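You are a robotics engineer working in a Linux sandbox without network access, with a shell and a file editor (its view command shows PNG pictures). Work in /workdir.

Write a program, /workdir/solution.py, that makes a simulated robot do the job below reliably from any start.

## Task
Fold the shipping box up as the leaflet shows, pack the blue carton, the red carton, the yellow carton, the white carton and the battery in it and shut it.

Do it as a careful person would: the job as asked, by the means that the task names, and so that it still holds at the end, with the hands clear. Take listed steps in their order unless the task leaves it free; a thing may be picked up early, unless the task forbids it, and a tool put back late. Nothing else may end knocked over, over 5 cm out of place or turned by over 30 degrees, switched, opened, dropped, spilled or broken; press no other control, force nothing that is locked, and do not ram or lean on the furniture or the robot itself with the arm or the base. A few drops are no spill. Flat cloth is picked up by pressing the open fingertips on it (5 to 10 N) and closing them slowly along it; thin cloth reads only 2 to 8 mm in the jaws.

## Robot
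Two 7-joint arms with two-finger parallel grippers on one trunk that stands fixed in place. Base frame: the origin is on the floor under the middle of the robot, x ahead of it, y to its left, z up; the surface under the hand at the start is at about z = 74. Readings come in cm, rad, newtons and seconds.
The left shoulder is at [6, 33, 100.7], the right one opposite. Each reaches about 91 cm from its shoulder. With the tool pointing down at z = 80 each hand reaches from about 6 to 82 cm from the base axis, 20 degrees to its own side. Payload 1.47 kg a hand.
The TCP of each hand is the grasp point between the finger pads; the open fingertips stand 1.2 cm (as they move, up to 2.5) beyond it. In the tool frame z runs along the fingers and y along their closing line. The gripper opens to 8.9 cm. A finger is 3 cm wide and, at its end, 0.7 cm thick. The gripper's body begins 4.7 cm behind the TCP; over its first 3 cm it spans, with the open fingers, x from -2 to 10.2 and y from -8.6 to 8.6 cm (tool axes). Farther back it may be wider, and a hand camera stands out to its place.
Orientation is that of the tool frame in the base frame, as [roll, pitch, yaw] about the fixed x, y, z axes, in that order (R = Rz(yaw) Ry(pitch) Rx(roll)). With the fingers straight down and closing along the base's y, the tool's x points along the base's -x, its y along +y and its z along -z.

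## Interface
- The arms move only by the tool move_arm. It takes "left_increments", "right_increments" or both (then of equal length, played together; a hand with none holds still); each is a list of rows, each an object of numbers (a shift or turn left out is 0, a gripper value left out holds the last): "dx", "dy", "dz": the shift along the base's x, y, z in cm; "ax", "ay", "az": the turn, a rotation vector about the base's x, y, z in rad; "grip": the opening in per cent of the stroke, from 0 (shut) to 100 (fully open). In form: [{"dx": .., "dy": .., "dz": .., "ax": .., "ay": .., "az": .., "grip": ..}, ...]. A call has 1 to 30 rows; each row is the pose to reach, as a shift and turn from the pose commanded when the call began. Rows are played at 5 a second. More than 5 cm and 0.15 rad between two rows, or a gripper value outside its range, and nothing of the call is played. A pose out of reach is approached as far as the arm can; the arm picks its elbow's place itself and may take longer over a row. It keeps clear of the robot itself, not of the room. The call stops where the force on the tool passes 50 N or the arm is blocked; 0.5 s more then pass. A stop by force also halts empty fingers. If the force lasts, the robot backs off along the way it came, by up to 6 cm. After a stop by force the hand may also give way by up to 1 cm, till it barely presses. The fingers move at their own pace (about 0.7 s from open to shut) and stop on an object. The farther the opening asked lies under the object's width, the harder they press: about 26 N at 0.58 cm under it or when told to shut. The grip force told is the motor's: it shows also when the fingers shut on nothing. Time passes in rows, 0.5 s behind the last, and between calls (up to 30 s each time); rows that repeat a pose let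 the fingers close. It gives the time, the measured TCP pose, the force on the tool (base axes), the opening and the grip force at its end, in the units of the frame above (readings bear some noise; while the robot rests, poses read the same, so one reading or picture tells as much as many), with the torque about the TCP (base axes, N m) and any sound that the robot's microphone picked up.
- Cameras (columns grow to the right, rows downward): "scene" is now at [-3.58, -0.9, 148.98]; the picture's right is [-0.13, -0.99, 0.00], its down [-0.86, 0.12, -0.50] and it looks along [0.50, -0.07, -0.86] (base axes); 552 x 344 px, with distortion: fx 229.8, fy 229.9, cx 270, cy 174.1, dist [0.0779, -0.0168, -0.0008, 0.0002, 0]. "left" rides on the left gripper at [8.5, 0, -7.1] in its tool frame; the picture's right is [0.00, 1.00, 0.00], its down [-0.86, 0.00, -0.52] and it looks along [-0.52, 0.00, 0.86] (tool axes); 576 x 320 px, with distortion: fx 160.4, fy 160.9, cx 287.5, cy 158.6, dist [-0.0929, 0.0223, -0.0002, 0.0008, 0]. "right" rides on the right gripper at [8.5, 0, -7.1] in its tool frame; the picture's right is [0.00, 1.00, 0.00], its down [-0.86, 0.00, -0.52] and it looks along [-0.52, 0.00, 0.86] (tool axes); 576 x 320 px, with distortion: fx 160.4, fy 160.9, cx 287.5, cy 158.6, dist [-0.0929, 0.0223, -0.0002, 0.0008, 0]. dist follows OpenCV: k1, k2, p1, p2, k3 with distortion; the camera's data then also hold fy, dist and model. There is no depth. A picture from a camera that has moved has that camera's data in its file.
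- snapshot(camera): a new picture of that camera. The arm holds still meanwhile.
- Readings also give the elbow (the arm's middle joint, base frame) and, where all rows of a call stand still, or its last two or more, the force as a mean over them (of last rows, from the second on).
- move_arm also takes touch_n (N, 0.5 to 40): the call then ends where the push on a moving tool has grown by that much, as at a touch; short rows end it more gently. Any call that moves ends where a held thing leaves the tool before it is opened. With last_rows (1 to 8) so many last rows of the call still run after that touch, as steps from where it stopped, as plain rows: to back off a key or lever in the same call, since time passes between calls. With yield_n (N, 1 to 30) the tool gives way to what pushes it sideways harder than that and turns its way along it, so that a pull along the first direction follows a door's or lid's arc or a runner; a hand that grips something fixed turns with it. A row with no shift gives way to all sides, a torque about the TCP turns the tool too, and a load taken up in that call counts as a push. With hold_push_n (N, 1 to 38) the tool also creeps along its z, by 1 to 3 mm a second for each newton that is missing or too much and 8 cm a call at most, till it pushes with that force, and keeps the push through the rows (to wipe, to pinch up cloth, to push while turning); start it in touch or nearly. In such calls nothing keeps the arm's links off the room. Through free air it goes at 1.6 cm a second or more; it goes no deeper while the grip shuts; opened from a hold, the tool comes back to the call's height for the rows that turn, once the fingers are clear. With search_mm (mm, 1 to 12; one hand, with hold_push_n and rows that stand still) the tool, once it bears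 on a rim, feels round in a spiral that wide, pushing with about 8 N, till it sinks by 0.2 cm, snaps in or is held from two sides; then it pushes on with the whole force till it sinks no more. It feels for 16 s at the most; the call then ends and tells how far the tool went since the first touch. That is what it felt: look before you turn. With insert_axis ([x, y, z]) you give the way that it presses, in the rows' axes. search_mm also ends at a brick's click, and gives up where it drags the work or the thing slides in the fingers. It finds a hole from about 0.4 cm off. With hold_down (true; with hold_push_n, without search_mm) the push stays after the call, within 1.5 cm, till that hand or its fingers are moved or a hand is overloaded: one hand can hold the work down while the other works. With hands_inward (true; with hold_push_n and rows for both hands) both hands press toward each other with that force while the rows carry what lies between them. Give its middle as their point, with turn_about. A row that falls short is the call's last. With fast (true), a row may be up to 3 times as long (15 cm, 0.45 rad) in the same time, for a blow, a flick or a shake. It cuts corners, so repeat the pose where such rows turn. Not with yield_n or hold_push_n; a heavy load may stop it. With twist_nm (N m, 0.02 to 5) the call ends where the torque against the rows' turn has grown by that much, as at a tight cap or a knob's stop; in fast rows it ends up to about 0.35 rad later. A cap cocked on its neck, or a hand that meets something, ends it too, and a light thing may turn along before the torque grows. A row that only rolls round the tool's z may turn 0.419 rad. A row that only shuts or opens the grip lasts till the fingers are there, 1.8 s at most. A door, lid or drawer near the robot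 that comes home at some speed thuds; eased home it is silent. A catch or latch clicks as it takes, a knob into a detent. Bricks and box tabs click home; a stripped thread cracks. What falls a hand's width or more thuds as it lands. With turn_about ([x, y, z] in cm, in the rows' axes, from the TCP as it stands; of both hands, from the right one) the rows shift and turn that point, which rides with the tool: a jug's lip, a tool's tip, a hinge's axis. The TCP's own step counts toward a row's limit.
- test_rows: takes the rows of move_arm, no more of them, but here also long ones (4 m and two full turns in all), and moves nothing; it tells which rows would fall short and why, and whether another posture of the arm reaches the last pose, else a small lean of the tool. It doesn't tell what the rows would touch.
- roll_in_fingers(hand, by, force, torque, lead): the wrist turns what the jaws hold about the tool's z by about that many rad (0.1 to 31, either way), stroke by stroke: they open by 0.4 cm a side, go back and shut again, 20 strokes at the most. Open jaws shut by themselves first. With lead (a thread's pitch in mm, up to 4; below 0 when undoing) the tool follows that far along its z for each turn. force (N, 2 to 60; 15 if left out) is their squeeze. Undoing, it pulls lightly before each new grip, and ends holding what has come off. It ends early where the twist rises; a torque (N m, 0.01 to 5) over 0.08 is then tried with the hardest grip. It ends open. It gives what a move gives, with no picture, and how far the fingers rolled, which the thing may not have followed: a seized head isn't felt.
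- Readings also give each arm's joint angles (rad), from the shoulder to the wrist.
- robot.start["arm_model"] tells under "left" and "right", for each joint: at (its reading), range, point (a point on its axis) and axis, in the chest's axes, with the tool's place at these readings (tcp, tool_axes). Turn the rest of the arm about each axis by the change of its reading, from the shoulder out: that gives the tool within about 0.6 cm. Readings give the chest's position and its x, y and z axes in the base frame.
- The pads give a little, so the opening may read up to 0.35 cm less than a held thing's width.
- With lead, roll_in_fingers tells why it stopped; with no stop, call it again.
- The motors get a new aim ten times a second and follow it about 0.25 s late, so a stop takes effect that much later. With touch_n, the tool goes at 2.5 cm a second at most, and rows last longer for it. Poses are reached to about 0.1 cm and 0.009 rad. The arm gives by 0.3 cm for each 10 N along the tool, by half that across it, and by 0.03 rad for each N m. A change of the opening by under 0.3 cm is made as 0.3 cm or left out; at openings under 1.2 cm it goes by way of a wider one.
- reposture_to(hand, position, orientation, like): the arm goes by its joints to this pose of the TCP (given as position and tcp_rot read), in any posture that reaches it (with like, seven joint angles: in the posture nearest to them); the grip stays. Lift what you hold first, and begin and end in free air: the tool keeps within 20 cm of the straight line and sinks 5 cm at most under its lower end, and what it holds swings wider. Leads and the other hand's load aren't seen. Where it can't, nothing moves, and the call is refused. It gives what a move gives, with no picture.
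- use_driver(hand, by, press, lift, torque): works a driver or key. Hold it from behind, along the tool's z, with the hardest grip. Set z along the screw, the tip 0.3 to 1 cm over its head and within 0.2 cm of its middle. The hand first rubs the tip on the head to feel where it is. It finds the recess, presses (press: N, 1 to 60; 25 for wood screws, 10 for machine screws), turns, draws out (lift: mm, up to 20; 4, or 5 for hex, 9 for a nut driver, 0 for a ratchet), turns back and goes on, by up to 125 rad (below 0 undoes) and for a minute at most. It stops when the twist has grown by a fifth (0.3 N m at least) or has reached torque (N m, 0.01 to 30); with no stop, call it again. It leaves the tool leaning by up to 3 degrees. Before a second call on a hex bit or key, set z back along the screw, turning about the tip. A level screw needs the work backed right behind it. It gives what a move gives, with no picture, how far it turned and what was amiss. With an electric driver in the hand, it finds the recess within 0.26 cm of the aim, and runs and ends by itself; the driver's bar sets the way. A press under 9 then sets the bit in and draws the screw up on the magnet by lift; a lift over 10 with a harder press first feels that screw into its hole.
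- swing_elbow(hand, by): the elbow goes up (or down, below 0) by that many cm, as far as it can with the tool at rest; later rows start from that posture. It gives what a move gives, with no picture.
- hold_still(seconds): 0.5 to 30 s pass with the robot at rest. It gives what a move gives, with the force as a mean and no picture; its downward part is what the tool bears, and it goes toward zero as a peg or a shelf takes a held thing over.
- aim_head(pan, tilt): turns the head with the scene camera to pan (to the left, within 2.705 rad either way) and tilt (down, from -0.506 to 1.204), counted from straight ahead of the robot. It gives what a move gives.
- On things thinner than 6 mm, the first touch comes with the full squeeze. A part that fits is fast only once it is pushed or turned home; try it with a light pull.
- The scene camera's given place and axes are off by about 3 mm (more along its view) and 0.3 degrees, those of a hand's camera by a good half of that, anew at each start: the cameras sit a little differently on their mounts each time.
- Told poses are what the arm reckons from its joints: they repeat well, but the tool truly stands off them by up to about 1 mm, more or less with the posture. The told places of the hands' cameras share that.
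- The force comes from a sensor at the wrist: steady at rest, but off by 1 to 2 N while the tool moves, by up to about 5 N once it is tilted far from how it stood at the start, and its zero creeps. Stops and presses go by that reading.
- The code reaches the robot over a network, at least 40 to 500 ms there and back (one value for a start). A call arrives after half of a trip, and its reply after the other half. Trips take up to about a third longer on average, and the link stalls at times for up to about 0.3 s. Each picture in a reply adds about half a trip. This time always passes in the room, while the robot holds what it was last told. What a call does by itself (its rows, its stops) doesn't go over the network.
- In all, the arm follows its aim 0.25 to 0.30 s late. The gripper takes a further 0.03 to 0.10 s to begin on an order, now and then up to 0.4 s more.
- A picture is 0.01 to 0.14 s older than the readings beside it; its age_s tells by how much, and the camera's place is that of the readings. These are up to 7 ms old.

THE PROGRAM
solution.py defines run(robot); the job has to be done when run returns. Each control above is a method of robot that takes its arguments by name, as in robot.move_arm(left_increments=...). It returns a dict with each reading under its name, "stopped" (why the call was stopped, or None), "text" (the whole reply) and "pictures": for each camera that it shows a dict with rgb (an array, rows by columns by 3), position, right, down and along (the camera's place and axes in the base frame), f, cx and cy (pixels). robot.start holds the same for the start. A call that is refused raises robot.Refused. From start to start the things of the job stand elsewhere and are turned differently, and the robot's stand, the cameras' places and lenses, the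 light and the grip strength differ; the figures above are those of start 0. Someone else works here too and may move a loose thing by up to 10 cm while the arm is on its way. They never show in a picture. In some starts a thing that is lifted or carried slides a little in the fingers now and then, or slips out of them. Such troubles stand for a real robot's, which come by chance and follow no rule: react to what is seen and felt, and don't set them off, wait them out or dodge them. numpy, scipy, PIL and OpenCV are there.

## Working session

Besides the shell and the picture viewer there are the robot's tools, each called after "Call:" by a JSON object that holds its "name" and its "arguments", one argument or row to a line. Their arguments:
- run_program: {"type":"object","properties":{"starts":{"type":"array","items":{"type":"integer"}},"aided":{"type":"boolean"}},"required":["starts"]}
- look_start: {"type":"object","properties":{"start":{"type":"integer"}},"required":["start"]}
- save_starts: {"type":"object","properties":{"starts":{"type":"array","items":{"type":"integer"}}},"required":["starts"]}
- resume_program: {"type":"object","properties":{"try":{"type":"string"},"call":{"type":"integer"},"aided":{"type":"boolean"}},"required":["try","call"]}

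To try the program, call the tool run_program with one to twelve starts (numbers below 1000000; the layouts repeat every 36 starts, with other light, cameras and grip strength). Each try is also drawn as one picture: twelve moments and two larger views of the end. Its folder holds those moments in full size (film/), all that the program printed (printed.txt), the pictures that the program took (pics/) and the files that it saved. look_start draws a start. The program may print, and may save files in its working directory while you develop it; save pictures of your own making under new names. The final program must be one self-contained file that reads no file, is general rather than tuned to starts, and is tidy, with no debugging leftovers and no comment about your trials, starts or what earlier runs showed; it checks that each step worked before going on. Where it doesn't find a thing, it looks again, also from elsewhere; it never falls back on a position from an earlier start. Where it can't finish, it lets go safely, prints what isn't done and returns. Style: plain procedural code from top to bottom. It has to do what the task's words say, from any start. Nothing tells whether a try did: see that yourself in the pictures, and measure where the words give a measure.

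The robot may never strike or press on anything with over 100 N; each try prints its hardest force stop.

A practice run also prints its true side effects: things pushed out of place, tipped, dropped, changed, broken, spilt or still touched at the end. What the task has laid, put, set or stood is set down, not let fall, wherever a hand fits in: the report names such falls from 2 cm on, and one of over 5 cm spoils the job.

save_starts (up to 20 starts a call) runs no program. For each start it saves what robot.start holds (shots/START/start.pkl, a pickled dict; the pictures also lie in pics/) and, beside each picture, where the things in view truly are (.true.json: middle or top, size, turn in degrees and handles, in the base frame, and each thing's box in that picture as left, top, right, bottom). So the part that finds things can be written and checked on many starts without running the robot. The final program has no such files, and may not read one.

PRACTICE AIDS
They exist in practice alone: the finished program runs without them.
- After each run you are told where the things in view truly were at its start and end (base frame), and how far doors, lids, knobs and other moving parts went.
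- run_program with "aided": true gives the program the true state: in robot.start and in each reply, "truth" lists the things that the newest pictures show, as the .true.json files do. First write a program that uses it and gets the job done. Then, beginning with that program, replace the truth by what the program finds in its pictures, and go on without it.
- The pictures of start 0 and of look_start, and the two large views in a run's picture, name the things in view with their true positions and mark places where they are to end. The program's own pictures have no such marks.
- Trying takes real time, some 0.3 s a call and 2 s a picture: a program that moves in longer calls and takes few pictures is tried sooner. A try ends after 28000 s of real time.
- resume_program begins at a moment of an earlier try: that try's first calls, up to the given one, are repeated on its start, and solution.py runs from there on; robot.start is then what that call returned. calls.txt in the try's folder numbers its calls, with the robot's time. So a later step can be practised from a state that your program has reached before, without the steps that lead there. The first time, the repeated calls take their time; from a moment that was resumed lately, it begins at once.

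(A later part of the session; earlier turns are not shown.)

```bash
cd /workdir; cat src/a_motion.py src/b_model.py
```

```text
"""Folds the shipping box as its leaflet shows, packs four cartons and a battery in it and shuts it.

Lengths are in cm and angles in degrees.  Most places are given in the box frame: its origin lies on the table under
the middle of the box's floor, u points to the lid, v to the left and z up.  A hand is named by its side, LEFT (+1) or
RIGHT (-1).  A pose is a tuple of the TCP's position and rotation in the base frame and the opening of the jaws.
"""
import itertools
import re
from types import SimpleNamespace

import cv2
import numpy as np
from scipy import ndimage
from scipy.spatial.transform import Rotation

LEFT, RIGHT = 1, -1
HAND = {LEFT: "left", RIGHT: "right"}
U, V, Z = np.eye(3)
TABLE = 74.0
STROKE = 8.88
FINGERS_DOWN = np.diag([-1.0, 1.0, -1.0])
ELBOW_UP = [0.24, -0.36, 0.0, 2.3, 0.0, 1.2, 0.24]

# The things to pack: size, place in the box (u, v) and the direction of their long side there.
ITEMS = {
    "blue carton": ((8.8, 3.0, 2.1), (0.3, -5.4), 0),
    "red carton": ((8.8, 3.0, 2.1), (0.3, 5.4), 0),
    "yellow carton": ((5.8, 2.4, 1.8), (1.0, 0.0), 90),
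    "white carton": ((5.2, 2.7, 2.0), (-2.85, 0.0), 90),
    "battery": ((4.8, 2.6, 1.7), (4.85, 0.0), 90),
}

# What the robot knows at present: its last reply, the poses it has commanded, and where the things are.
S = SimpleNamespace()


class Snag(Exception):
    """A step went wrong in a way that a new look and another go may mend."""


class Stuck(Exception):
    """The job cannot be finished."""


# ---------------------------------------------------------------- geometry

def sind(angle):
    return np.sin(np.radians(angle))


def cosd(angle):
    return np.cos(np.radians(angle))


def wrap(angle, period=360):
    return (angle + period / 2) % period - period / 2


def bearing(vector):
    return np.degrees(np.arctan2(vector[1], vector[0]))


def level(angle):
    """The level unit vector with this bearing."""
    return np.array([cosd(angle), sind(angle), 0.0])


def slope(angle):
    """The unit vector that rises from u by this angle."""
    return np.array([cosd(angle), 0.0, sind(angle)])


def turn(axis, angle):
    return cv2.Rodrigues(np.radians(angle) * np.asarray(axis, float))[0]


def frame(x, y, yaw, tilt=0.0):
    """Origin and axes of a thing on the table.  A tilt tips the box over its front edge, or (below 0) the lid's crease."""
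    flat = turn(Z, yaw)
    axes = flat @ turn(V, -tilt)
    return np.array([x, y, TABLE]) + (axes - flat) @ U * (7.3 if tilt > 0 else -12.0), axes


def to_base(points):
    origin, axes = frame(*S.box)
    return origin + np.asarray(points, float) @ axes.T


def to_box(points):
    origin, axes = frame(*S.box)
    return (np.asarray(points, float) - origin) @ axes


def lean(toward=0, tilt=0, camera=0):
    """Tool rotation: fingers down, the hand camera at that bearing, and the wrist tilted toward another."""
    return turn(level(toward + 90), tilt) @ turn(Z, camera + 180) @ FINGERS_DOWN


def fingertip(rotation, gap, finger=None):
    """From the TCP to the point between the fingertips, or to the tip of the pad that lies toward `finger`."""
    length = np.interp(gap, [0, 0.89, 2.22, 4.44, 6.66, STROKE], [2.45, 2.51, 2.53, 2.37, 1.96, 1.23])
    side = 0 if finger is None else np.sign(rotation[:, 1] @ finger)
    return rotation @ [0, side * gap / 2, length]


def tip(point, rotation, gap=0.0, finger=None):
    """The pose that puts the fingertips at a point, with point and rotation given in the box frame."""
    return to_base(point - fingertip(rotation, gap, finger)), frame(*S.box)[1] @ rotation, gap


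def with_gap(pose, gap):
    return pose[0], pose[1], gap


def shifted(pose, shift):
    return pose[0] + frame(*S.box)[1] @ shift, pose[1], pose[2]


def raised(s, height):
    """The hand's pose, moved straight up until the TCP is at least that high over the table."""
    position, rotation, gap = S.aim[s]
    return position + Z * max(0, TABLE + height - position[2]), rotation, gap


def shoulder(s):
    return np.array([6.0, 33.0 * s, 100.7])


def overreach(s, pose):
    """How far a pose lies beyond what the arm reaches with some bend left in its elbow."""
    arm = pose[0] - 27 * pose[1][:, 2] - shoulder(s)
    along = arm @ pose[1][:, 2]
    return np.hypot(along, np.sqrt(arm @ arm - along ** 2) - 7.6) - 62.5


# ---------------------------------------------------------------- readings and motion

def reading(s, name):
    return S.reply[f"{HAND[s]}_{name}"]


def measured(s):
    return np.array(reading(s, "position"), float), Rotation.from_euler("xyz", reading(s, "tcp_rot")).as_matrix()


def tip_place(s, finger=None):
    position, rotation = measured(s)
    return to_box(position) + fingertip(frame(*S.box)[1].T @ rotation, reading(s, "finger_gap"), finger)


def force(s):
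    """The force on the tool, in the box frame."""
    return np.array(reading(s, "force"), float) @ frame(*S.box)[1]


def resync(s):
    """Takes the commanded pose from the measured one, allowing for how the arm gives under its load."""
    position, rotation = measured(s)
    load = np.array(reading(s, "force"), float)
    S.aim[s] = position - 0.05 * load * (np.linalg.norm(load) > 3), rotation, S.aim[s][2]


def make_rows(paths, step):
    """Fills in the way points of one or both hands with poses near enough to each other to be rows."""
    paths = {s: path if isinstance(path, list) else [path] for s, path in paths.items()}
    rows = [{s: S.aim[s] for s in paths}]
    for i in range(max(len(path) for path in paths.values())):
        start, legs, count = rows[-1], {}, 1
        for s, path in paths.items():
            position, rotation, gap = path[min(i, len(path) - 1)]
            spin = Rotation.from_matrix(rotation @ start[s][1].T).as_rotvec()
            legs[s] = position - start[s][0], spin, gap - start[s][2]
            count = max(count, np.linalg.norm(legs[s][0]) / step, np.linalg.norm(spin) / 0.14, abs(legs[s][2]) / 1.8)
        count = int(np.ceil(count))
        for part in np.arange(1, count + 1) / count:
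            rows.append({s: (start[s][0] + part * shift, Rotation.from_rotvec(part * spin).as_matrix() @ start[s][1],
                             start[s][2] + part * opening) for s, (shift, spin, opening) in legs.items()})
    return rows[1:]


def increment(s, pose):
    spin = Rotation.from_matrix(pose[1] @ S.aim[s][1].T).as_rotvec()
    values = [*(pose[0] - S.aim[s][0]), *spin, np.clip(100 * pose[2] / STROKE, 0, 100)]
    return dict(zip(("dx", "dy", "dz", "ax", "ay", "az", "grip"), map(float, values)))


def play(paths, step=4.0, touch=None, carrying=False):
    """Moves one or both hands through their way points.  Returns whether a touch ended the move early."""
    rows = make_rows(paths, step)
    while rows:
        count = 1
        while count < min(30, len(rows)) and all(np.trace(rows[count][s][1] @ S.aim[s][1].T) > -0.8 for s in paths):
            count += 1
        call = {f"{HAND[s]}_increments": [increment(s, row[s]) for row in rows[:count]] for s in paths}
        if touch:
            call["touch_n"] = touch
        S.reply = S.robot.move_arm(**call)
        S.clicks += sum(line.count("click") for line in S.reply["text"].splitlines() if line.startswith("heard"))
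        stop = S.reply["stopped"]
        in_row = re.search(r"stopped in row (\d+)", S.reply["text"])
        if stop and in_row:
            count = max(1, min(count, int(in_row.group(1))))
        S.aim.update(rows[count - 1])
        rows = rows[count:]
        short = [s for s in paths
                 if np.linalg.norm(measured(s)[0] - S.aim[s][0]) > 0.8 + 0.1 * np.linalg.norm(force(s))]
        if not stop and not short:
            continue
        last = dict(S.aim)
        for s in HAND if stop else short:
            resync(s)
        if not stop:
            raise Snag("an arm fell short of its pose")
        if "left the tool" in stop and not carrying:
            # Card that slides off a finger is reported like a lost load: both hands take up their poses again.
            play(last, step)
        elif touch and "as was asked" in stop:
            return True
        else:
            raise Snag(stop)
    return False


def wait(seconds):
    S.reply = S.robot.hold_still(seconds=seconds)


def set_posture(s, pose, like=ELBOW_UP):
    """Goes to a pose in free air by the joints, with the elbow up and the wrist unwound."""
    angles = Rotation.from_matrix(pose[1]).as_euler("xyz")
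    try:
        S.reply = S.robot.reposture_to(hand=HAND[s], position=pose[0].tolist(), orientation=angles.tolist(), like=like)
    except S.robot.Refused:
        play({s: with_gap(pose, S.aim[s][2])})
    resync(s)


def watch_pose(point, camera, height, tilt=20):
    """Fingertips that high over a point of the table (base frame), the camera looking down at that bearing from them."""
    rotation = lean(camera + 180, tilt, camera)
    return np.array([point[0], point[1], TABLE + height]) - fingertip(rotation, 0), rotation, 0.0


def park_pose(s):
    return watch_pose((S.box[0] + 1, S.box[1] + 21 * s), 0, 17)


def free_hands():
    return [s for s in HAND if not S.holder or s != S.holder[0]]


def park(*hands):
    """Takes hands up and beside the box, where their cameras see it and they are out of each other's way."""
    play({s: [raised(s, 13), with_gap(park_pose(s), S.aim[s][2]), park_pose(s)] for s in hands})
    for s in hands:
        resync(s)
        if max(abs(reading(s, "joint angles")[k]) for k in (2, 4)) > 0.7:
            set_posture(s, park_pose(s))

# ---------------------------------------------------------------- the box as panels and creases

def make_panels():
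    """Each panel's parent, a point on its crease, the bearing in which it leaves the crease, and its outline."""
    def both_halves(half):
        return half + [(u, -v) for u, v in reversed(half)]

    panels = {
        "floor": (None, (0, 0), 0, both_halves([(-7.15, 9.15), (7.15, 9.15)])),
        "front wall": ("floor", (-7.15, 0), 180, both_halves([(-11.97, 9.2), (-7.15, 9.2)])),
        "wall top": ("front wall", (-11.97, 0), 180, both_halves([(-12.66, 9.0), (-11.97, 9.0)])),
        "inner wall": ("wall top", (-12.66, 0), 180, both_halves([(-17.42, 8.6), (-12.66, 8.9)])),
        "back wall": ("floor", (7.15, 0), 0, both_halves([(7.15, 9.2), (11.95, 9.2)])),
        "lid": ("back wall", (11.95, 0), 0, both_halves([(11.95, 8.8), (25.25, 8.8)])),
        "lid flap": ("lid", (25.25, 0), 0, both_halves([(25.25, 8.2), (29.5, 7.2)])),
    }
    for s, side in HAND.items():
        for name, parent, crease, out, outline in (
                ("side", "floor", (0, 9.15), 90, [(-6.9, 9.15), (-6.9, 14.0), (6.9, 14.0), (6.9, 9.15)]),
                ("front ear", f"{side} side", (-6.82, 0), 180,
                 [(-12.85, 9.35), (-12.85, 12.9), (-10.8, 13.8), (-6.82, 13.85), (-6.82, 9.35)]),
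                ("back ear", f"{side} side", (6.82, 0), 0,
                 [(6.82, 9.35), (6.82, 13.85), (10.5, 13.85), (12.45, 12.9), (12.45, 9.35)]),
                ("lid wing", "lid", (0, 8.76), 90,
                 [(12.6, 8.76), (13.1, 10.2), (14.5, 11.4), (17.2, 12.8), (23.2, 12.8), (24.7, 8.76)])):
            panels[f"{side} {name}"] = parent, (crease[0], crease[1] * s), out * s, [(u, v * s) for u, v in outline][::s]
    return panels


PANELS = make_panels()
FRONT = "front wall", "wall top", "inner wall", "left side", "right side", "left front ear", "right front ear"
HALF_CARD = 0.15
CORNERS = {name: np.array([(u, v, z) for u, v in outline for z in (-HALF_CARD, HALF_CARD)])
           for name, (*_, outline) in PANELS.items()}


def panel_frames(place, fold):
    """For each panel the shift and rotation that take its points on the flat blank to the base frame."""
    origin, axes = frame(*place)
    frames = {None: (origin + HALF_CARD * axes[:, 2], axes)}
    for name, (parent, crease, out, _) in PANELS.items():
        shift, rotation = frames[parent]
        bend, pivot = turn(level(out - 90), fold[name]), np.array([*crease, 0])
        frames[name] = shift + rotation @ (pivot - bend @ pivot), rotation @ bend
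    return frames


def panel_grid(name, pitch):
    """Points spread over a panel of the flat blank."""
    outline = np.array(PANELS[name][3], np.float32)
    low, high = outline.min(0) + 0.05, outline.max(0) - 0.05
    us, vs = (np.linspace(a, b, int((b - a) / pitch) + 2) for a, b in zip(low, high))
    return np.array([(u, v, 0) for u in us for v in vs if cv2.pointPolygonTest(outline, (u, v), False) >= 0])


GRIDS = {name: panel_grid(name, 0.7) for name in PANELS}


def box_points():
    frames = panel_frames(S.box, S.fold)
    return np.vstack([frames[name][0] + grid @ frames[name][1].T for name, grid in GRIDS.items()])


def ground(x, y):
    """The height of what an item at this place lies on."""
    u, v, _ = to_box((x, y, TABLE))
    return 2 * HALF_CARD if abs(u) < 7 and abs(v) < 9 else 0.0


def in_box(name):
    return name in S.items and ground(*S.items[name][:2]) > 0


def note_box(place):
    """Notes a new place (x, y, yaw, tilt) of the box, which has taken its contents along."""
    packed = {name: (to_box((*item[:2], TABLE)), item[2] - S.box[2]) for name, item in S.items.items() if in_box(name)}
    S.box = tuple(place)
    for name, (point, skew) in packed.items():
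        S.items[name] = (*to_base(point)[:2], place[2] + skew, S.items[name][3])


# ---------------------------------------------------------------- what stands in the way

CELL, CELLS = 0.5, 121


def map_cells(centre):
    steps = (np.arange(CELLS) - CELLS // 2) * CELL
    return np.stack(np.meshgrid(centre[0] + steps, centre[1] + steps, indexing="ij"), -1)


def cell_of(centre, points):
    return tuple(np.clip(np.round((points[:, :2] - centre) / CELL).astype(int) + CELLS // 2, 0, CELLS - 1).T)


def footprint(cells, name, margin):
    x, y, yaw, size = S.items[name]
    local = np.abs((cells - (x, y)) @ turn(Z, yaw)[:2, :2])
    return (local < np.array(size[:2]) / 2 + margin).all(-1)


def height_map(name):
    """How high things stand round an item, which is itself left out."""
    centre = np.array(S.items[name][:2])
    cells = map_cells(centre)
    heights = clutter_heights(cells)
    for other in S.items:
        heights[footprint(cells, other, 1.3)] = 0
    for other in set(S.items) - {name}:
        heights[footprint(cells, other, 0)] = S.items[other][3][2] + ground(*S.items[other][:2])
    card = box_points()
    card = card[card[:, 2] > TABLE + 1]
    np.maximum.at(heights, cell_of(centre, card), card[:, 2] - TABLE)
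    return centre, heights, ndimage.maximum_filter(heights, 3), ndimage.maximum_filter(heights, 7)


def collisions(heights, points):
    """A measure of how many of the points are in or near something."""
    cells, z = cell_of(heights[0], points), points[:, 2] - TABLE
    inside, near = (z < heights[2][cells]).sum(), ((z < heights[3][cells] + 1) & (heights[3][cells] > 0)).sum()
    return np.sqrt(inside) + 0.1 * np.sqrt(near) + (z < 0.1).sum()


def elbow_room(heights, point):
    """The distance from a point to the nearest thing."""
    taken = map_cells(heights[0])[heights[1] > 0]
    return np.linalg.norm(taken - point[:2], axis=1).min() if len(taken) else np.inf
```

```bash
cd /workdir; sed -n 1,420p src/c_steps.py
```

```text
# ---------------------------------------------------------------- holding and moving the box

def brace(s, push=np.zeros(3)):
    """Brings the hand that bears on the box's floor to 28 N down and to the given level push on the card."""
    play({s: shifted(S.aim[s], (force(s) + push - 28 * Z) / 16)}, step=0.4)


def hold_floor(s):
    """Pins the box to the table with the shut fingers, leaning away from the other hand."""
    rotation = lean(90 * s, 25)
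    play({s: [tip((1.5, 1.8 * s, z), rotation) for z in (10, 7)]})
    play({s: tip((1.5, 1.8 * s, -0.3), rotation)}, touch=8)
    if tip_place(s)[2] > 0.9:
        raise Snag("something lies under the holding hand")
    brace(s)


def hold_side(s):
    """Grips a side wall and holds it upright."""
    upright, inward = lean(), lean(-90 * s, 1.5)
    play({s: [tip((2.5, 9.7 * s, z), upright, 4) for z in (10, 6, 2, 1)]
          + [tip((2.5, 9.15 * s, z), inward, gap) for z, gap in ((0.9, 0.8), (0.9, 0), (0.9, 0), (0.55, 0))]})
    if not 0.1 < reading(s, "finger_gap") < 0.7:
        raise Snag("the side wall is not between the fingers")


def hold_front(s, depth=1.9):
    """Grips the finished front wall, leaning away from the other hand."""
    rotation = lean(90 * s, 25, -90 * s)
    grip = np.array([-6.8, 4.5 * s, depth])
    play({s: [tip(grip - back * rotation[:, 2], rotation, 2.6) for back in (9, 6.5 - depth)]})
    if play({s: tip(grip, rotation, 2.6)}, touch=6):
        raise Snag("the fingers missed the front wall")
    play({s: [tip(grip, rotation, gap) for gap in (1.4, 0, 0)]})
    if not 0.6 < reading(s, "finger_gap") < 1.4:
        raise Snag("the front wall is not between the fingers")


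def take_hold(s, hold):
    """Sees to it that hand s holds the box in the given way and that the other hand has looked where the box is."""
    for _ in range(3):
        if S.holder == (s, hold):
            return
        let_go()
        before = S.box[:2]
        S.holder = s, hold
        hold(s)
        look_at_box()
        if np.hypot(*np.subtract(S.box[:2], before)) > 1.5:
            let_go()
    raise Snag("the box does not stay put")


def let_go():
    """Takes the holding hand off the box."""
    if S.holder:
        s, hold = S.holder
        S.holder = None
        position, rotation, _ = S.aim[s]
        gap = 0 if hold is hold_floor else 2.6
        play({s: [(position, rotation, gap)] * 2 + [(position - 7 * rotation[:, 2], rotation, gap)]})
        park(s)


def box_path(*places):
    """The holding hand's poses that take the box through these places (x, y, yaw, tilt)."""
    position, rotation, gap = S.aim[S.holder[0]]
    origin, axes = frame(*S.box)
    frames = [frame(*place) for place in places]
    return [(o + a @ axes.T @ (position - origin), a @ axes.T @ rotation, gap) for o, a in frames]


def move_box(x, y, yaw, tilt=0.0):
    goal = np.array([x, y, yaw, tilt])
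    count = int(np.abs((goal - S.box) / [1.2, 1.2, 4, 4]).max()) + 1
    play({S.holder[0]: box_path(*np.linspace(S.box, goal, count + 1)[1:])})
    note_box(goal)


def item_outline(name):
    """Points round the foot of an item, in the base frame."""
    x, y, yaw, size = S.items[name]
    return np.array([[x, y, TABLE] + level(yaw) * i * size[0] / 2 + level(yaw + 90) * j * size[1] / 2
                     for i in (-1, -0.5, 0, 0.5, 1) for j in (-1, 1)])


def loose_outlines():
    loose = [item_outline(name) for name in S.items if not in_box(name)]
    return np.vstack(loose) if loose else np.full((1, 3), 1e3)


def open_spots(shifts):
    """The places, among these shifts, that the box can be slid to and turned at without touching anything."""
    here, things = np.array(S.box[:2]), loose_outlines()[:, :2]
    room = min(13.2, np.linalg.norm(things - here, axis=1).min())
    spots = [here]
    for shift in shifts:
        way = here + np.linspace(0, 1, 8)[:, None] * shift
        in_lane = abs((way[-1] - S.blank[:2]) @ level(S.blank[2] + 90)[:2]) < 10
        if in_lane and way[-1, 0] > S.table_front + 10 and np.linalg.norm(way[:, None] - things, axis=2).min() >= room:
            spots.append(way[-1])
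    return spots


def spots_around():
    return open_spots([np.array([i, j]) for i in range(-12, 13) for j in range(-12, 13) if np.hypot(i, j) <= 12])


def awkwardness(spot):
    """How far a place of the box lies from where both hands work best."""
    return np.hypot(1.5 * (spot[0] - 43), spot[1])


def handy_spot():
    return min(spots_around(), key=awkwardness)


def near_place():
    """A place nearer the robot that the box gets to by sliding along its own length, its flat lid on free table."""
    spots = open_spots([-level(S.box[2])[:2] * way for way in np.arange(2, 10.1, 0.5)])
    return *min(spots, key=lambda spot: abs(spot[0] - 45)), S.box[2]


def draw_near(place):
    take_hold(RIGHT, hold_front)
    move_box(*place)


# ---------------------------------------------------------------- folding

def lift_side(s):
    """Raises the edge of a side that lies flat: one pad pushes on the edge and takes it up by friction."""
    def at(radius, z, angle=0):
        point = (0, s * (9.15 + radius * cosd(angle)), z + radius * sind(angle))
        return tip(point, lean(90 * s, 6 + angle / 3), 6, s * V)

    brace(-s, 4 * s * V)
    # The finger comes down over the card and goes out over the edge, so that it cannot land on a thing beside it.
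    play({s: [at(3.3, z) for z in (9, 3, 1.5)] + [at(3.8, 0.9)]})
    unloaded = force(s)[2]
    play({s: [at(6.5, 0.9)] + [at(5.5, z) for z in (0.7, 0.2, -0.15, -0.35)]}, step=1)
    table = -0.35 + np.clip((force(s)[2] - unloaded) / 28, 0, 0.6)
    play({s: [at(4.85, table - 0.3)] + [at(4.1, table - press) for press in (0.35, 0.25, 0.15, 0.1, 0.1)]}, step=1)
    radius = 4.1 - np.clip((12 - s * force(s)[1]) / 12, -0.5, 0.6)
    play({s: [at(radius, table - 0.1)] * 2 + [at(radius, table - 0.1, angle) for angle in np.r_[1:15:2, 16:53:4]]})
    lifted = s * force(s)[1] > 1.5
    play({s: shifted(S.aim[s], 2.5 * s * V + 0.5 * Z)}, step=1)
    if not lifted:
        raise Snag("the edge slid off the finger")


def fold_side(s):
    """Stands a side wall up.  It is bent far over and held there, since the crease springs back."""
    take_hold(-s, hold_floor)
    if S.fold[f"{HAND[s]} side"] < 14:
        lift_side(s)
    rotation = lean(90 * s, 33)

    def at(angle):
        height = max(0.6, 0.15 + 3.8 * sind(angle) - 0.5 * cosd(angle))
        return tip((0, s * (9.15 + 3.8 * cosd(angle) + 0.5 * sind(angle)), height), rotation)

    play({s: [tip((0, 16.8 * s, 4.5), rotation), tip((0, 15 * s, 1.7), rotation), tip((0, 14.3 * s, 0.7), rotation)]
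          + [at(angle) for angle in np.linspace(15, 144, 14)]}, step=2.5)
    wait(6)
    play({s: [at(angle) for angle in (130, 115, 100, 90, 80, 70)] + [tip((0, 14 * s, 9), rotation)]}, step=2.5)
    S.fold[f"{HAND[s]} side"] = 80


def fold_ear(s, end):
    """Swings an ear (end -1: front, +1: back) into the box and pinches it toward its side wall to set the crease."""
    take_hold(-s, hold_floor if end < 0 else hold_front)
    inner = -s * V
    wall = 9.2 + 2.5 * cosd(min(90, S.fold[f"{HAND[s]} side"]))

    def at(angle, z=2.6, aside=0):
        u = 8.32 + 4.2 * cosd(angle) + 0.15 * sind(angle)
        v = wall - 4.2 * sind(angle) + 0.15 * cosd(angle) + (0.9 if angle < 90 else 0) + aside
        return tip((end * u, s * v, z), lean(180, max(0, 12 * end * cosd(min(angle, 90)))), 6.5, inner)

    def pinch(gap, z=2.6):
        return tip((end * 1.6, s * (9.3 - gap), z), lean(), gap, inner)

    play({s: [at(0, 9, 1.6), at(0, 6, 1.6)]})
    if play({s: at(0, aside=1.6)}, touch=6):
        raise Snag("a finger came down on something")
    play({s: [at(angle) for angle in np.linspace(0, 115, 12)] + [pinch(4.5), pinch(3), pinch(1.7)]}, step=2.5)
    wait(3)
    play({s: [pinch(4), pinch(4, 9)]}, step=2.5)
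    S.fold[f"{HAND[s]} {'front' if end < 0 else 'back'} ear"] = 96


def top_hinge(wall, top=0):
    """The crease between the wall's top and the inner wall, with the front wall and its top at these angles."""
    return np.array([-7.15, 0, 0.15]) + 4.82 * slope(180 - wall) + 0.69 * slope(180 - wall - top)


def at_front(s, point, tilt, gap=0.0, finger=None):
    """Jaws across the front wall, the wrist tilted toward the robot by that much and a little off the other hand."""
    rotation = turn(V, -tilt) @ lean(90 * s, 12, 90 * s)
    return tip(point + 1.2 * s * V + 0.3 * slope(90 + tilt), rotation, gap, finger)


def lift_front(s):
    """Raises the front wall by its free edge.  If it lies flat, the box is tipped back so that a pad gets under that."""
    take_hold(-s, hold_side)
    place, start = S.box[:3], S.fold["front wall"] + (S.fold["wall top"] + S.fold["inner wall"]) / 2

    def at(angle, radius=10.1):
        tilt, edge = min(18, 90 - angle) - S.box[3], np.array([-7.15, 0, 0.15]) + radius * slope(180 - angle)
        return at_front(s, edge - 2.2 * slope(90 + tilt), tilt, 8.5, -U)

    if start < 25:
        move_box(*place, -10)
        play({s: [shifted(at(start - 8, 13), 8 * Z), at(start - 8, 13)]})
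        play({s: [at(angle) for angle in np.linspace(start - 8, 25, 9)]}, step=1)
        tilts, lifting = np.linspace(-10, 0, 6)[1:], []
        lowering = box_path(*[(*place, tilt) for tilt in tilts])
        for tilt, angle in zip(tilts, np.linspace(30, 50, 5)):
            S.box = *place, tilt
            lifting.append(at(angle))
        play({s: lifting, -s: lowering})
    else:
        start = min(start, 60) - 10
        play({s: [shifted(at(start, 13), 8 * Z), at(start, 13)] + [at(angle) for angle in np.linspace(start, 50, 6)]})
    play({s: [at(angle) for angle in (56, 62, 68, 74)] + [at(80, 9.8), at(86, 9.6)]})
    crease_inner_wall(s)


def crease_inner_wall(s):
    """Grips the raised inner wall and takes the front wall down again under it, which sets the crease between them."""
    def at(wall, bend, gap=0, up=0):
        point = top_hinge(wall) + (1.7 + up) * slope(180 - wall - bend)
        return at_front(s, point, 90 - wall - bend, gap, -U if gap > 3 else None)

    play({s: [at(86, 0, gap) for gap in (8.5, 3.1, 0.8, 0, 0)]})
    if not 0.1 < reading(s, "finger_gap") < 0.7:
        raise Snag("the inner wall is not between the fingers")
    play({s: [at(*angles) for angles in np.linspace((86, 0), (30, 62), 9)]})
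    wait(1)
    play({s: [at(*angles) for angles in np.linspace((30, 62), (42, 28), 5)] + [at(42, 28, 3), at(42, 28, 3, 6)]})
    S.fold.update({"front wall": 40, "wall top": 1, "inner wall": 25})


def fold_front(s):
    """Pushes the front wall upright, rolls its inner half over the ears and presses the tabs into the floor."""
    take_hold(-s, hold_side)
    start = min(S.fold["front wall"], 88), min(S.fold["wall top"] + S.fold["inner wall"], 80)

    def on_inner_wall(wall, bend, tilt, off=0.0):
        """Where the tip of the inner finger's pad is when that finger bears on the inner wall."""
        angle = wall + bend - 90
        return (top_hinge(wall, np.interp(bend, [45, 95, 130, 165], [10, 50, 50, 20])) + 3.2 * slope(90 - angle)
                + (0.15 + off + max(0, 0.7 * cosd(angle + tilt))) * slope(180 - angle))

    def push(wall, bend, off=0.0):
        tilt = np.interp(bend, [50, 80], [18, 4])
        return at_front(s, on_inner_wall(wall, bend, tilt, off), tilt)

    def roll(bend):
        """The inner finger takes the inner wall round, and the outer one comes down behind the front wall."""
        tilt = np.interp(bend, [125, 160], [4, 17])
        point = on_inner_wall(np.interp(bend, [80, 100, 140, 165], [89, 87, 87, 89]), bend, tilt)
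        behind = np.interp(bend, [105, 120, 145, 165], [-9, -7.9, -7.8, -7.5])
        return at_front(s, point, tilt, (point[0] - behind) / cosd(tilt), U)

    def pinch(tilt, gap=0.0):
        return with_gap(at_front(s, np.array([-7.3, 0, 1.9]), tilt, 0.96 + max(0, tilt) / 30, -U), gap)

    # An open finger folds when it is pushed from behind, so the fingers stay shut until they press straight down.
    way = np.r_[np.linspace(start, (89, max(45, start[1])), 9), np.linspace((89, max(45, start[1])), (89, 80), 6)[1:]]
    play({s: [shifted(push(*start, 2), 6 * Z), push(*start, 2)] + [push(*angles) for angles in way]})
    play({s: [roll(80)] * 2})
    for bends in (range(85, 126, 5), range(130, 166, 5)):
        play({s: [roll(bend) for bend in bends]})
        if np.linalg.norm(force(s)) > 25:
            raise Snag("the inner wall jams")
    # Righting the shut fingers takes the inner wall down along the ears, which turns the wall's top over.
    play({s: [pinch(tilt) for tilt in (17, 17, 17, 14, 11, 8, 5, 2, 0, 0)]})
    if reading(s, "finger_gap") > 1.1:
        play({s: [pinch(tilt) for tilt in (-3, -6, -9, -9, -5, 0, 0)]})
    if not 0.7 < reading(s, "finger_gap") < 1.25:
        raise Snag("the inner wall is not down against the front wall")
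    seat_tabs(s)


def seat_tabs(s):
    """While hand s pinches the doubled front wall, the other presses on its top until both tabs click home."""
    other, pinch = -s, S.aim[s]
    rotation = lean(90 * other, 35)
    opened = with_gap(S.aim[other], 3.1)
    S.holder = None
    play({other: [opened, shifted(opened, 8 * Z), tip((-3, 8.5 * other, 10), rotation)]
          + [tip((-6.6, 6.5 * other, z), rotation) for z in (8, 6.5, 5.8, 5.3, 4.9, 4.6)]})
    for z in (4.2, 3.9, 3.65, 3.4):
        play({other: tip((-6.6, 6.5 * other, z), rotation)}, step=0.2)
        if S.clicks >= 2 or np.linalg.norm(force(other)) > 40:
            break
    play({s: shifted(pinch, -0.8 * Z)}, step=0.2)
    play({s: [with_gap(shifted(pinch, -0.5 * Z), 1.3)] * 2 + [with_gap(pinch, 3.1), with_gap(shifted(pinch, 8 * Z), 3.1)]})
    play({other: [tip((-6.6, 6.5 * other, z), rotation) for z in (4.8, 5.6, 9)]})
    park(other)
    if S.clicks >= 2:
        S.fold.update(dict.fromkeys(FRONT, 90))


def lid_hinge(wall):
    """The crease between the back wall, at this angle, and the lid."""
    return np.array([7.15, 0, 0.15]) + 4.8 * slope(wall)


def raise_back(s):
    """Tips the box so that a finger gets under the lid, sets it down again and pushes the back wall upright."""
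    take_hold(-s, hold_front)
    move_box(*S.box[:3], 20)
    move_box(*handy_spot(), -20 * -s, 20)
    flat = (*S.box[:3], 0.0)
    lowering = box_path(*[(*flat[:3], tilt) for tilt in (15, 10, 5, 0)])
    S.box = flat

    def at(angle):
        tilt = np.interp(angle, [36, 60], [50, 72])
        height = 0.15 + 11.3 * sind(angle) - (2.3 * cosd(tilt) + 1.1) / sind(tilt)
        return tip((8.75 + 11.3 * cosd(angle), 10.5 * s, height), lean(90 * s, tilt))

    play({s: [tip((17.5, 20 * s, 11), lean(90 * s, 50)), tip((17.5, 16 * s, 4.5), lean(90 * s, 50)), at(34)]}, step=3)
    play({s: [at(angle) for angle in (34, 36, 40, 45)], -s: lowering})
    play({s: [at(angle) for angle in np.linspace(50, 97, 9)]})
    wait(4)
    play({s: [at(angle) for angle in np.linspace(90, 50, 5)] + [tip((16, 19 * s, 10), lean(90 * s, 65))]})
    S.fold["back wall"] = 42


def in_plane(out, along, skew, flip):
    """Tool rotation that lies in a panel's plane and comes in from its edge `out`, skewed toward `along`."""
    z = -(cosd(skew) * out + sind(skew) * along)
    x = flip * (sind(skew) * out - cosd(skew) * along)
    return np.array([x, np.cross(z, x), z]).T


def crease(s, at, first, last, rest):
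    """Grips a panel of the lid by its faces, bends it from the first angle to the last and eases it back to rest."""
    play({s: [at(first, 7, 10), at(first, 7), at(first, 0.8), at(first), at(first)]})
    if not 0.1 < reading(s, "finger_gap") < 1.2:
        play({s: [at(first, 7), at(first, 7, 10)]})
        raise Snag("the card is not between the fingers")
    play({s: [at(angle) for angle in np.linspace(first, last, int((last - first) / 7.5) + 2)[1:]]})
    wait(2)
    play({s: [at(angle) for angle in np.linspace(last, rest, 5)[1:]] + [at(rest, 3), at(rest, 3, 8)]})


def fold_flap(s):
    take_hold(-s, hold_front)
    face_lid(s)
    lid = S.fold["back wall"] + S.fold["lid"]
    hinge = lid_hinge(S.fold["back wall"]) + 13.3 * slope(lid) + 5.2 * s * V

    def at(angle, gap=0, back=0):
        rotation = in_plane(s * V, slope(lid + angle), 30, 1)
        return tip(hinge + 2.1 * slope(lid + angle) - back * rotation[:, 2], rotation, gap)

    crease(s, at, max(15, S.fold["lid flap"]), 112, 62)
    S.fold["lid flap"] = 63


def fold_wing(s):
    take_hold(-s, hold_front)
    face_lid(s)
    lid = S.fold["back wall"] + S.fold["lid"]
    hinge = lid_hinge(S.fold["back wall"]) + 8.6 * slope(lid) + 8.76 * s * V

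    def at(angle, gap=0, back=0):
        out = s * V * cosd(angle) + slope(lid + 90) * sind(angle)
        rotation = in_plane(out, slope(lid), 20, -1)
        return tip(hinge + 1.3 * out - back * rotation[:, 2], rotation, gap)

    crease(s, at, max(20, S.fold[f"{HAND[s]} lid wing"]), 104, 58)
    S.fold[f"{HAND[s]} lid wing"] = 58


def face_lid(s):
    """Turns the box so that the lid comes within easy reach of hand s."""
    if abs(S.box[2] - 20 * s) > 8:
        move_box(*handy_spot(), 20 * s)
        look_at_box()


# ---------------------------------------------------------------- packing

def hand_points(pose):
    """Points on the outside of the fingers, the gripper, its camera and the wrist, in the base frame."""
    position, rotation, gap = pose
    finger = ((0, 0), (0, 0.7), (2, 0), (2, 1.2), (3.5, 1.3), (5, 2.8), (6, 3.7), (7.5, 4.2), (9, 4.2))
    points = [(x, side * (gap / 2 + out), -back) for back, out in finger for x in (-1.45, 0, 1.45) for side in (-1, 1)]
    points += [(x, y, -7.2) for x in (-3, 0, 3) for y in (-4, -2, 0, 2, 4)]
    points += [(x, y, z) for x, z in ((5, -8), (7.3, -7.5), (9.3, -8.5), (11.2, -10), (10, -13)) for y in (-3, 0, 3)]
    points += [(5 * cosd(a), 5 * sind(a), -back) for a in range(0, 360, 45) for back in (13, 18, 24, 30)]
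    return position + fingertip(rotation, gap) + np.array(points) @ rotation.T


def grip_pose(point, camera, tilt, gap, back=0.0):
    """Fingers round a thing that stands at a point (base frame), leaning away from the camera's bearing."""
    rotation = lean(camera + 180, tilt, camera)
    fingers = point + Z * (0.5 + 1.1 * sind(tilt)) - back * rotation[:, 2]
    return fingers - fingertip(rotation, gap), rotation, gap


def unwound(s, point, camera):
    """The camera's bearing counted so that it stays within the wrist's range, and how far it turns the wrist."""
    outward = bearing(point - shoulder(s))
    return outward + wrap(camera - outward), abs(wrap(camera - outward))


def choose_grip(s, name, heights):
    """The easiest grip on an item that the arm reaches without touching anything else."""
    x, y, yaw, size = S.items[name]
    point, options = np.array([x, y, TABLE + ground(x, y)]), []
    for skew in (0, -15, 15, -30, 30) + ((-75, 75, 90) if size[0] < 6.5 else ()):
        lengthwise = abs(skew) > 45
```

```bash
cd /workdir; sed -n 420,806p src/c_steps.py
```

```text
        lengthwise = abs(skew) > 45
        width = size[0] if lengthwise else size[1]
        off = abs(wrap(skew, 90))
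        span = width * cosd(off) + size[1] * sind(off) if lengthwise else width / cosd(off) + 2.9 * sind(off) / cosd(off)
        for slack in (2.0, 1.0):
            gap = min(span + slack, STROKE - 0.1)
            for flip in (0, 180):
                camera, winding = unwound(s, point, yaw + skew + flip)
                for tilt in (0, 14, 28, 42) if winding < 135 else ():
                    pose = grip_pose(point, camera, tilt, gap)
                    direct = not lengthwise and tilt < 30
                    cost = (off / 15 + tilt / 14 + winding / 120 + (2 - slack) + 5 * (not direct)
                            + 5 * max(0, overreach(s, pose)) + 4 * collisions(heights, hand_points(pose)))
                    options.append((cost, SimpleNamespace(point=point, camera=camera, tilt=tilt, gap=gap, width=width,
                                                          direct=direct)))
    return min(options, key=lambda option: option[0])[1]


def swing(start, end, tilt, gap, back=0.0):
    """Way points from one (point, camera bearing) to another, turning the wrist the way the bearings say."""
    count = int(abs(end[1] - start[1]) / 45) + 1
    return [grip_pose(start[0] + (end[0] - start[0]) * k, start[1] + (end[1] - start[1]) * k, tilt, gap, back)
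            for k in np.arange(1, count + 1) / count]


def camera_bearing(s):
    return unwound(s, S.aim[s][0], bearing(S.aim[s][1][:, 0]))[0]


def pick(s, name, grip):
    """Closes the fingers on an item, after a last look from just above it."""
    point = np.array([*S.items[name][:2], grip.point[2]])
    start = S.aim[s][0] * [1, 1, 0] + Z * (TABLE + 16), camera_bearing(s)
    above = point + 15 * Z - level(grip.camera) * 6 * sind(grip.tilt)
    play({s: swing(start, (above, grip.camera), grip.tilt, grip.gap)
          + [grip_pose(point, grip.camera, grip.tilt, grip.gap, 6)]})
    x, y, yaw, _ = S.items[name]
    if not look_at_item(s, name):
        S.items.pop(name, None)
        raise Snag(f"the {name} is not under the hand")
    if np.hypot(S.items[name][0] - x, S.items[name][1] - y) > 1.5 or abs(wrap(S.items[name][2] - yaw, 180)) > 20:
        raise Snag(f"the {name} has moved")
    grip.point = np.array([*S.items[name][:2], point[2]])
    grip.camera += wrap(S.items[name][2] - yaw, 180)
    play({s: [grip_pose(grip.point, grip.camera, grip.tilt, grip.gap, back) for back in (5, 3)]})
    if play({s: grip_pose(grip.point, grip.camera, grip.tilt, grip.gap)}, touch=5):
        # The item may lie on another one: it is then gripped at the height that the fingers have got to.
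        grip.point[2] = TABLE + tip_place(s)[2] - 0.2
    near = grip_pose(grip.point, grip.camera, grip.tilt, grip.width + 0.3)
    play({s: [near, with_gap(near, 0), with_gap(near, 0)]}, step=0.1)
    if not ITEMS[name][0][2] - 0.5 < reading(s, "finger_gap") < grip.width + 0.5:
        play({s: [with_gap(near, grip.gap)] * 2})
        raise Snag(f"the {name} is not between the fingers")
    grip.width = reading(s, "finger_gap")


def carry(s, grip, goal, camera):
    """Takes the gripped item round the lid and over the walls to a point, and sets it down there."""
    start, end = to_box(grip.point), to_box(goal)
    side = np.sign(start[1]) if abs(start[1]) > 6 else s
    corners = []
    if start[0] > 4 and abs(start[1]) < 21 and np.abs(start[:2]).max() > 10:
        corners.append((start[0], 21 * side, 0))
    if start[0] > 4 and np.abs(start[:2]).max() > 10 and abs(end[1]) < 10:
        corners.append((2, 21 * side, 0))
    way = [grip.point] + [to_base(corner) for corner in corners]
    if not corners:
        way.append((grip.point + goal) / 2)
    clear = 7.2 * Z
    poses = [grip_pose(grip.point + Z, grip.camera, grip.tilt, grip.width)]
    poses += [grip_pose(point + clear, grip.camera, grip.tilt, grip.width) for point in way]
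    poses += swing((way[-1] + clear, grip.camera), (goal + clear, camera), grip.tilt, grip.width)
    poses = [with_gap(pose, 0) for pose in poses]
    play({s: poses}, carrying=True)
    if not lower(s, grip, goal, camera):
        play({s: poses[:0:-1]}, carrying=True)
        lower(s, grip, grip.point, grip.camera)
        release(s)
        raise Snag("the item does not go down at its place")
    release(s)


def lower(s, grip, goal, camera):
    """Lowers the gripped item until it touches.  Returns whether it has got down to the ground."""
    if abs(reading(s, "finger_gap") - grip.width) > 0.6:
        raise Snag("the item has slipped from the fingers")
    for height, step in ((3, 1.5), (-0.05, 0.4)):
        if play({s: with_gap(grip_pose(goal + height * Z, camera, grip.tilt, grip.width), 0)}, step, 3, carrying=True):
            break
    return tip_place(s)[2] < goal[2] - TABLE + 1.9 + 1.1 * sind(grip.tilt)


def release(s):
    position, rotation, gap = with_gap(S.aim[s], reading(s, "finger_gap") + 0.7)
    play({s: [(position - back * rotation[:, 2], rotation, gap) for back in (0, 0, 2, 8)]})


def free_spot(s, name, grip, heights):
    """A bare place on the table, well within reach, where an item can be set down to be gripped anew."""
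    spots = [grip.point + (i, j, 0) for i in range(-20, 21, 2) for j in range(-20, 21, 2)]

    def cost(point):
        upright = grip_pose(point, 0, 0, 0)
        beside = abs(to_box(point)[1]) < 17 or to_box(point)[1] * s < 0
        return (np.linalg.norm(point - grip.point) / 10 + max(0, overreach(s, upright) + 2) + 10 * beside
                + 10 * (point[0] < S.table_front + 6) + max(0, 9 - elbow_room(heights, point)))

    return min(spots, key=cost) * [1, 1, 0] + TABLE * Z


def in_place(name):
    """Whether an item lies in the box where it leaves room for the others."""
    if not stowed(name):
        return False
    _, place, direction = ITEMS[name]
    x, y, yaw, _ = S.items[name]
    off = np.abs(to_box((x, y, TABLE))[:2] - place) / ((1.2, 0.7) if direction == 0 else (0.7, 1.2))
    return off.max() < 1 and abs(wrap(yaw - S.box[2] - direction, 180)) < 12


def stowed(name):
    """Whether an item lies in the box and out of the way of the lid's wings and flap."""
    if not in_box(name):
        return False
    u, v, _ = to_box(item_outline(name)).T
    return u.min() > -5.7 and u.max() < 7.3 and np.abs(v).max() < 8.4


def clearance(place, points):
    """How far points on the table lie from the box and from under its open lid."""
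    origin, axes = frame(*place)
    u, v, _ = ((points - origin) @ axes).T
    return np.hypot(np.maximum(np.abs(u - 7.3) - 14.7, 0), np.maximum(np.abs(v) - np.where(u > 8, 11, 9.4), 0)).min()


def packing_place():
    """Where both hands reach into the box and it leaves room round the items that are still to be packed."""
    things = loose_outlines()

    def cost(place):
        far = max(overreach(s, grip_pose(frame(*place)[0] + 5 * level(place[2]), 0, 0, 0)) for s in HAND)
        return awkwardness(place) / 10 + abs(place[2]) / 15 + max(0, 7 - clearance(place, things)) + 3 * max(0, far)

    return min(((*spot, yaw) for spot in spots_around() for yaw in range(-40, 41, 5)), key=cost)


def hold_packed(s):
    hold_front(s, 3.2)


def lies_at(place):
    return np.hypot(place[0] - S.box[0], place[1] - S.box[1]) < 2 and abs(place[2] - S.box[2]) < 6


def slide_box(place):
    take_hold(RIGHT, hold_packed if any(map(in_box, ITEMS)) else hold_front)
    move_box(*place)
    let_go()


def pack_next():
    """One go at bringing the next item to its place.  An item that has given trouble lets the others go first."""
    name = min((name for name in ITEMS if not in_place(name) or name in S.let_fall), key=lambda name: S.goes[name] // 3)
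    S.goes[name] += 1
    find_items()
    if name not in S.items:
        raise Snag(f"the {name} is nowhere to be seen")
    if not in_box(name) and clearance(S.box, item_outline(name)) < 3 and not lies_at(packing_place()):
        slide_box(packing_place())
        look_at_box()
    point = np.array([*S.items[name][:2], TABLE])
    v = to_box(point)[1]
    s = int(np.sign(v)) if abs(v) > 10 else LEFT if point[1] > S.box[1] else RIGHT
    if in_box(name):
        s = RIGHT if ITEMS[name][1][1] < 0 or name == "yellow carton" else LEFT
    watch(s, point)
    look_at_item(s, name)
    if name not in S.items or np.hypot(*(S.items[name][:2] - point[:2])) > 4:
        raise Snag(f"the {name} is not where it was thought to be")
    if in_place(name) and name not in S.let_fall:
        return
    heights = height_map(name)
    grip = choose_grip(s, name, heights)
    pick(s, name, grip)
    if grip.direct:
        _, place, direction = ITEMS[name]
        goal = to_base((*place, 0.3))
        camera = unwound(s, goal, S.box[2] - s * direction)[0]
    else:
        goal = free_spot(s, name, grip, heights)
        camera = unwound(s, goal, S.box[2] - 90 * s if grip.tilt < 30 else grip.camera)[0]
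    del S.items[name]
    S.let_fall.add(name)
    carry(s, grip, goal, camera)
    S.let_fall.remove(name)
    S.items[name] = (goal[0], goal[1], camera + (90 if grip.width > 4 else 0), ITEMS[name][0])
    if not look_at_item(s, name):
        S.items.pop(name, None)
        raise Snag(f"the {name} is not where it was set down")


# ---------------------------------------------------------------- shutting

def cradle(s, wall, lid, out, ahead, gap, back=0.0, shift=(0, 0, 0)):
    """Half-open fingers straddling the crease between lid and wing: one behind the lid, one outside the wing."""
    wrist = np.array([0, sind(35) * s, cosd(35)])
    y = np.array([-0.6, 0.66 * s, -0.46])
    y -= wrist * (y @ wrist)
    y /= np.linalg.norm(y)
    x = np.cross(y, wrist) * np.sign(np.cross(y, wrist)[0])
    rotation = np.array([x, np.cross(x, wrist), -wrist]).T
    wing = lid_hinge(wall) + 9.5 * slope(wall + lid) + ahead * slope(wall + lid + 90) + (8.76 + out) * s * V + shift
    return tip(wing + 1.45 * x - gap / 2 * y + back * wrist, rotation, gap)


def shut_wings():
    """Both hands raise the lid, squeeze its wings in and lower them between the side walls."""
    def both(path, step=4.0):
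        play({s: path(s) for s in HAND}, step)

    def sag(lid):
        return np.interp(lid, [15, 55], [0, -0.4]), 0, np.interp(lid, [0, 8, 25, 50], [0, -0.25, -0.25, 0])

    start = S.fold["back wall"] + S.fold["lid"] - 9
    both(lambda s: [cradle(s, start, 0, 1.7, 0, 3, back) for back in (9, 0)])
    both(lambda s: [cradle(s, wall, 0, 1.7, 1.65 * (wall - start) / (90 - start), 3)
                    for wall in np.linspace(start, 90, 7)[1:]], 2)
    both(lambda s: [cradle(s, 90, 2, *squeeze) for squeeze in
                    ((1.0, 1.75, 3.2), (0.5, 2.1, 3.8), (-0.1, 2.4, 4.2), (-0.4, 2.4, 4.2))])
    for angles in ((8, 14, 20), (26, 32, 38), (44, 50, 56, 62)):
        both(lambda s: [cradle(s, 90, lid, -0.4, 2.4, 4.2, shift=sag(lid)) for lid in angles])
        if max(np.linalg.norm(force(s)) for s in HAND) > 12:
            both(lambda s: [cradle(s, 90, lid, 1.0, 2.4, 4.2) for lid in (angles[0], angles[0] / 2, 0)])
            raise Snag("a wing stands on a wall")
    both(lambda s: [cradle(s, 90, 62, 1.0, 2.4, 4.2, back, sag(62)) for back in (0, 10)])
    S.fold.update({"back wall": 90, "lid": 57, "left lid wing": 90, "right lid wing": 90})


def tuck_flap(s):
    """Bends the flap in behind the front wall and presses the lid home, while the other hand backs the box."""
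    other, camera, v = -s, -90 * s, 2.5 * s
    backing, start = lean(90 * other, 25), S.fold["back wall"] + S.fold["lid"] - 90

    def on_flap(lid, flap, radius, up=0):
        point = lid_hinge(90) + 13.3 * slope(90 + lid) + radius * slope(90 + lid + flap) + 0.15 * slope(lid + flap)
        return tip(point + v * V + up * Z, lean(180, 30, camera), 3.4, -U)

    play({other: [tip(point, backing) for point in ((11, 12 * other, 14), (11, 4 * other, 7), (10.5, 2 * other, 3),
                                                    (8.5, 2 * other, 3))],
          s: [on_flap(start, 45, 3, 8)] + [on_flap(start, 45, 3, 5)] * 3})
    play({s: [on_flap(start, *bend) for bend in ((45, 3), (65, 3), (80, 2.8), (95, 2.6), (105, 2.5), (112, 2.5))]
          + [on_flap(lid, 112, 2.4) for lid in np.linspace(start, 75, 6)[1:]]})
    u = tip_place(s, U)[0]

    def on_lid(z, tilt=0, gap=5.6):
        return tip((u, v, z), lean(180, tilt, camera), gap, U)

    play({s: [on_lid(7.1, 24, 3.8), on_lid(6.7, 15, 4.4), on_lid(6.2, 8, 5.2), on_lid(5.6)]})
    for z in (5.2, 4.9, 4.75):
        play({s: on_lid(z)}, step=0.2)
        if force(s)[2] > 6:
            break
    wait(2)
    play({s: on_lid(10), other: tip((11, 2 * other, 3), backing)})
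    play({other: tip((11, 6 * other, 11), backing)})
    S.fold.update({"lid": 90, "lid flap": 90})


# ---------------------------------------------------------------- the job

def attempt(what, action, done, *creases, goes=3):
    """Does a step until a look at the box, and at the creases that the step bends, shows that it has worked."""
    for _ in range(goes):
        if done():
            return
        stage(what)
        try:
            action()
            park(*free_hands())
            look_at_box(*creases)
        except (Snag, S.robot.Refused) as snag:
            print(f"{what}: {snag}")
            recover(creases)
    if not done():
        raise Stuck(what)


def recover(creases):
    """Gets both hands clear and takes a fresh look, from farther out if the first one fails."""
    for aside in (0, 6):
        try:
            back_off()
            park(LEFT, RIGHT)
            play({s: shifted(park_pose(s), aside * (s * V + Z)) for s in HAND})
            look_at_box(*creases)
            return
        except (Snag, S.robot.Refused) as snag:
            print(f"looking again: {snag}")


def back_off():
    """Opens the fingers and draws the hands back along their own axes, the holding hand last."""
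    last, S.holder = S.holder[0] if S.holder else RIGHT, None
    for s in (-last, last):
        for _ in range(3):
            position, rotation, _ = S.aim[s]
            gap = reading(s, "finger_gap")
            gap = min(STROKE, gap + 2) if gap > 0.1 else 0
            way = np.clip(TABLE + 18 - position[2], 0, 9)
            try:
                play({s: [(position, rotation, gap)] * 2 + [(position - way * rotation[:, 2], rotation, gap)]}, step=2)
                break
            except Snag:
                continue
    S.box = *S.box[:3], 0.0


def folded(panel, angle):
    return lambda: S.fold[panel] > angle


def strain_at_front(s):
    """How hard it is for hand s to work the front wall, camera outward, while the other hand holds its side."""
    winding = unwound(s, to_base((0, 0, 0)), S.box[2] + 90 * s)[1]
    return winding + 20 * max(0, overreach(-s, tip((2.5, -9.15 * s, 1), lean())) + 2)


def fold(panel, action, angle):
    attempt(f"folding the {panel}", action, folded(panel, angle), [panel])


def fold_box():
    first, front = min(HAND, key=strain_at_front), FRONT[:3]
    for s in (first, -first):
        fold(f"{HAND[s]} side", lambda: fold_side(s), 66)
    for s in (-first, first):
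        fold(f"{HAND[s]} front ear", lambda: fold_ear(s, -1), 72)
    attempt("raising the front wall", lambda: lift_front(first), folded("inner wall", 12), front)
    attempt("locking the front wall", lambda: fold_front(first), folded("wall top", 70), front, goes=4)
    place = near_place()
    attempt("drawing the box near", lambda: draw_near(place), lambda: lies_at(place))
    for s in (LEFT, RIGHT):
        fold(f"{HAND[s]} back ear", lambda: fold_ear(s, 1), 72)
    fold("back wall", lambda: raise_back(RIGHT), 30)
    fold("lid flap", lambda: fold_flap(RIGHT), 45)
    for s in (RIGHT, LEFT):
        fold(f"{HAND[s]} lid wing", lambda: fold_wing(s), 42)


def pack_box():
    place = packing_place()
    attempt("placing the box for packing", lambda: slide_box(place), lambda: lies_at(place) and not S.holder)
    attempt("packing the items", pack_next,
            lambda: all(stowed(name) and (name not in S.let_fall or S.goes[name] > 4) for name in ITEMS), goes=24)


def shut_box():
    place = (*handy_spot(), 0)
    attempt("squaring the box", lambda: slide_box(place),
            lambda: abs(S.box[2]) < 8 and awkwardness(S.box) < awkwardness(place) + 3)
    lid, wings = ["back wall", "lid"], [[f"{side} lid wing"] for side in HAND.values()]
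    attempt("lowering the wings into the box", shut_wings, folded("lid", 40), lid, *wings)
    attempt("tucking in the flap", lambda: tuck_flap(LEFT), lambda: S.fold["lid"] > 82 and S.fold["lid flap"] > 70,
            ["lid", "lid flap"])


def begin(robot):
    S.robot, S.reply = robot, robot.start
    S.aim = {s: (*measured(s), min(STROKE, reading(s, "finger_gap"))) for s in HAND}
    S.holder, S.clicks, S.items, S.let_fall, S.goes = None, 0, {}, set(), dict.fromkeys(ITEMS, 0)
    S.box, S.fold, S.blank = (MAP_X.mean(), MAP_Y.mean(), 0.0, 0.0), dict.fromkeys(PANELS, 0.0), None
    S.mount, S.mat_colour = dict.fromkeys(("scene", *HAND.values())), {}
    S.table_front, S.mat_edge, S.free = -np.inf, -np.inf, np.zeros((len(LEVELS), *MAP_X.shape), bool)


def run(robot):
    begin(robot)
    try:
        attempt("finding the blank", survey, lambda: S.blank is not None)
        find_items()
        fold_box()
        pack_box()
        shut_box()
        print("Done: the box is folded, packed and shut.")
    except (Stuck, Snag, robot.Refused) as trouble:
        print(f"Not finished: gave up at {trouble}.")
        recover([])
```

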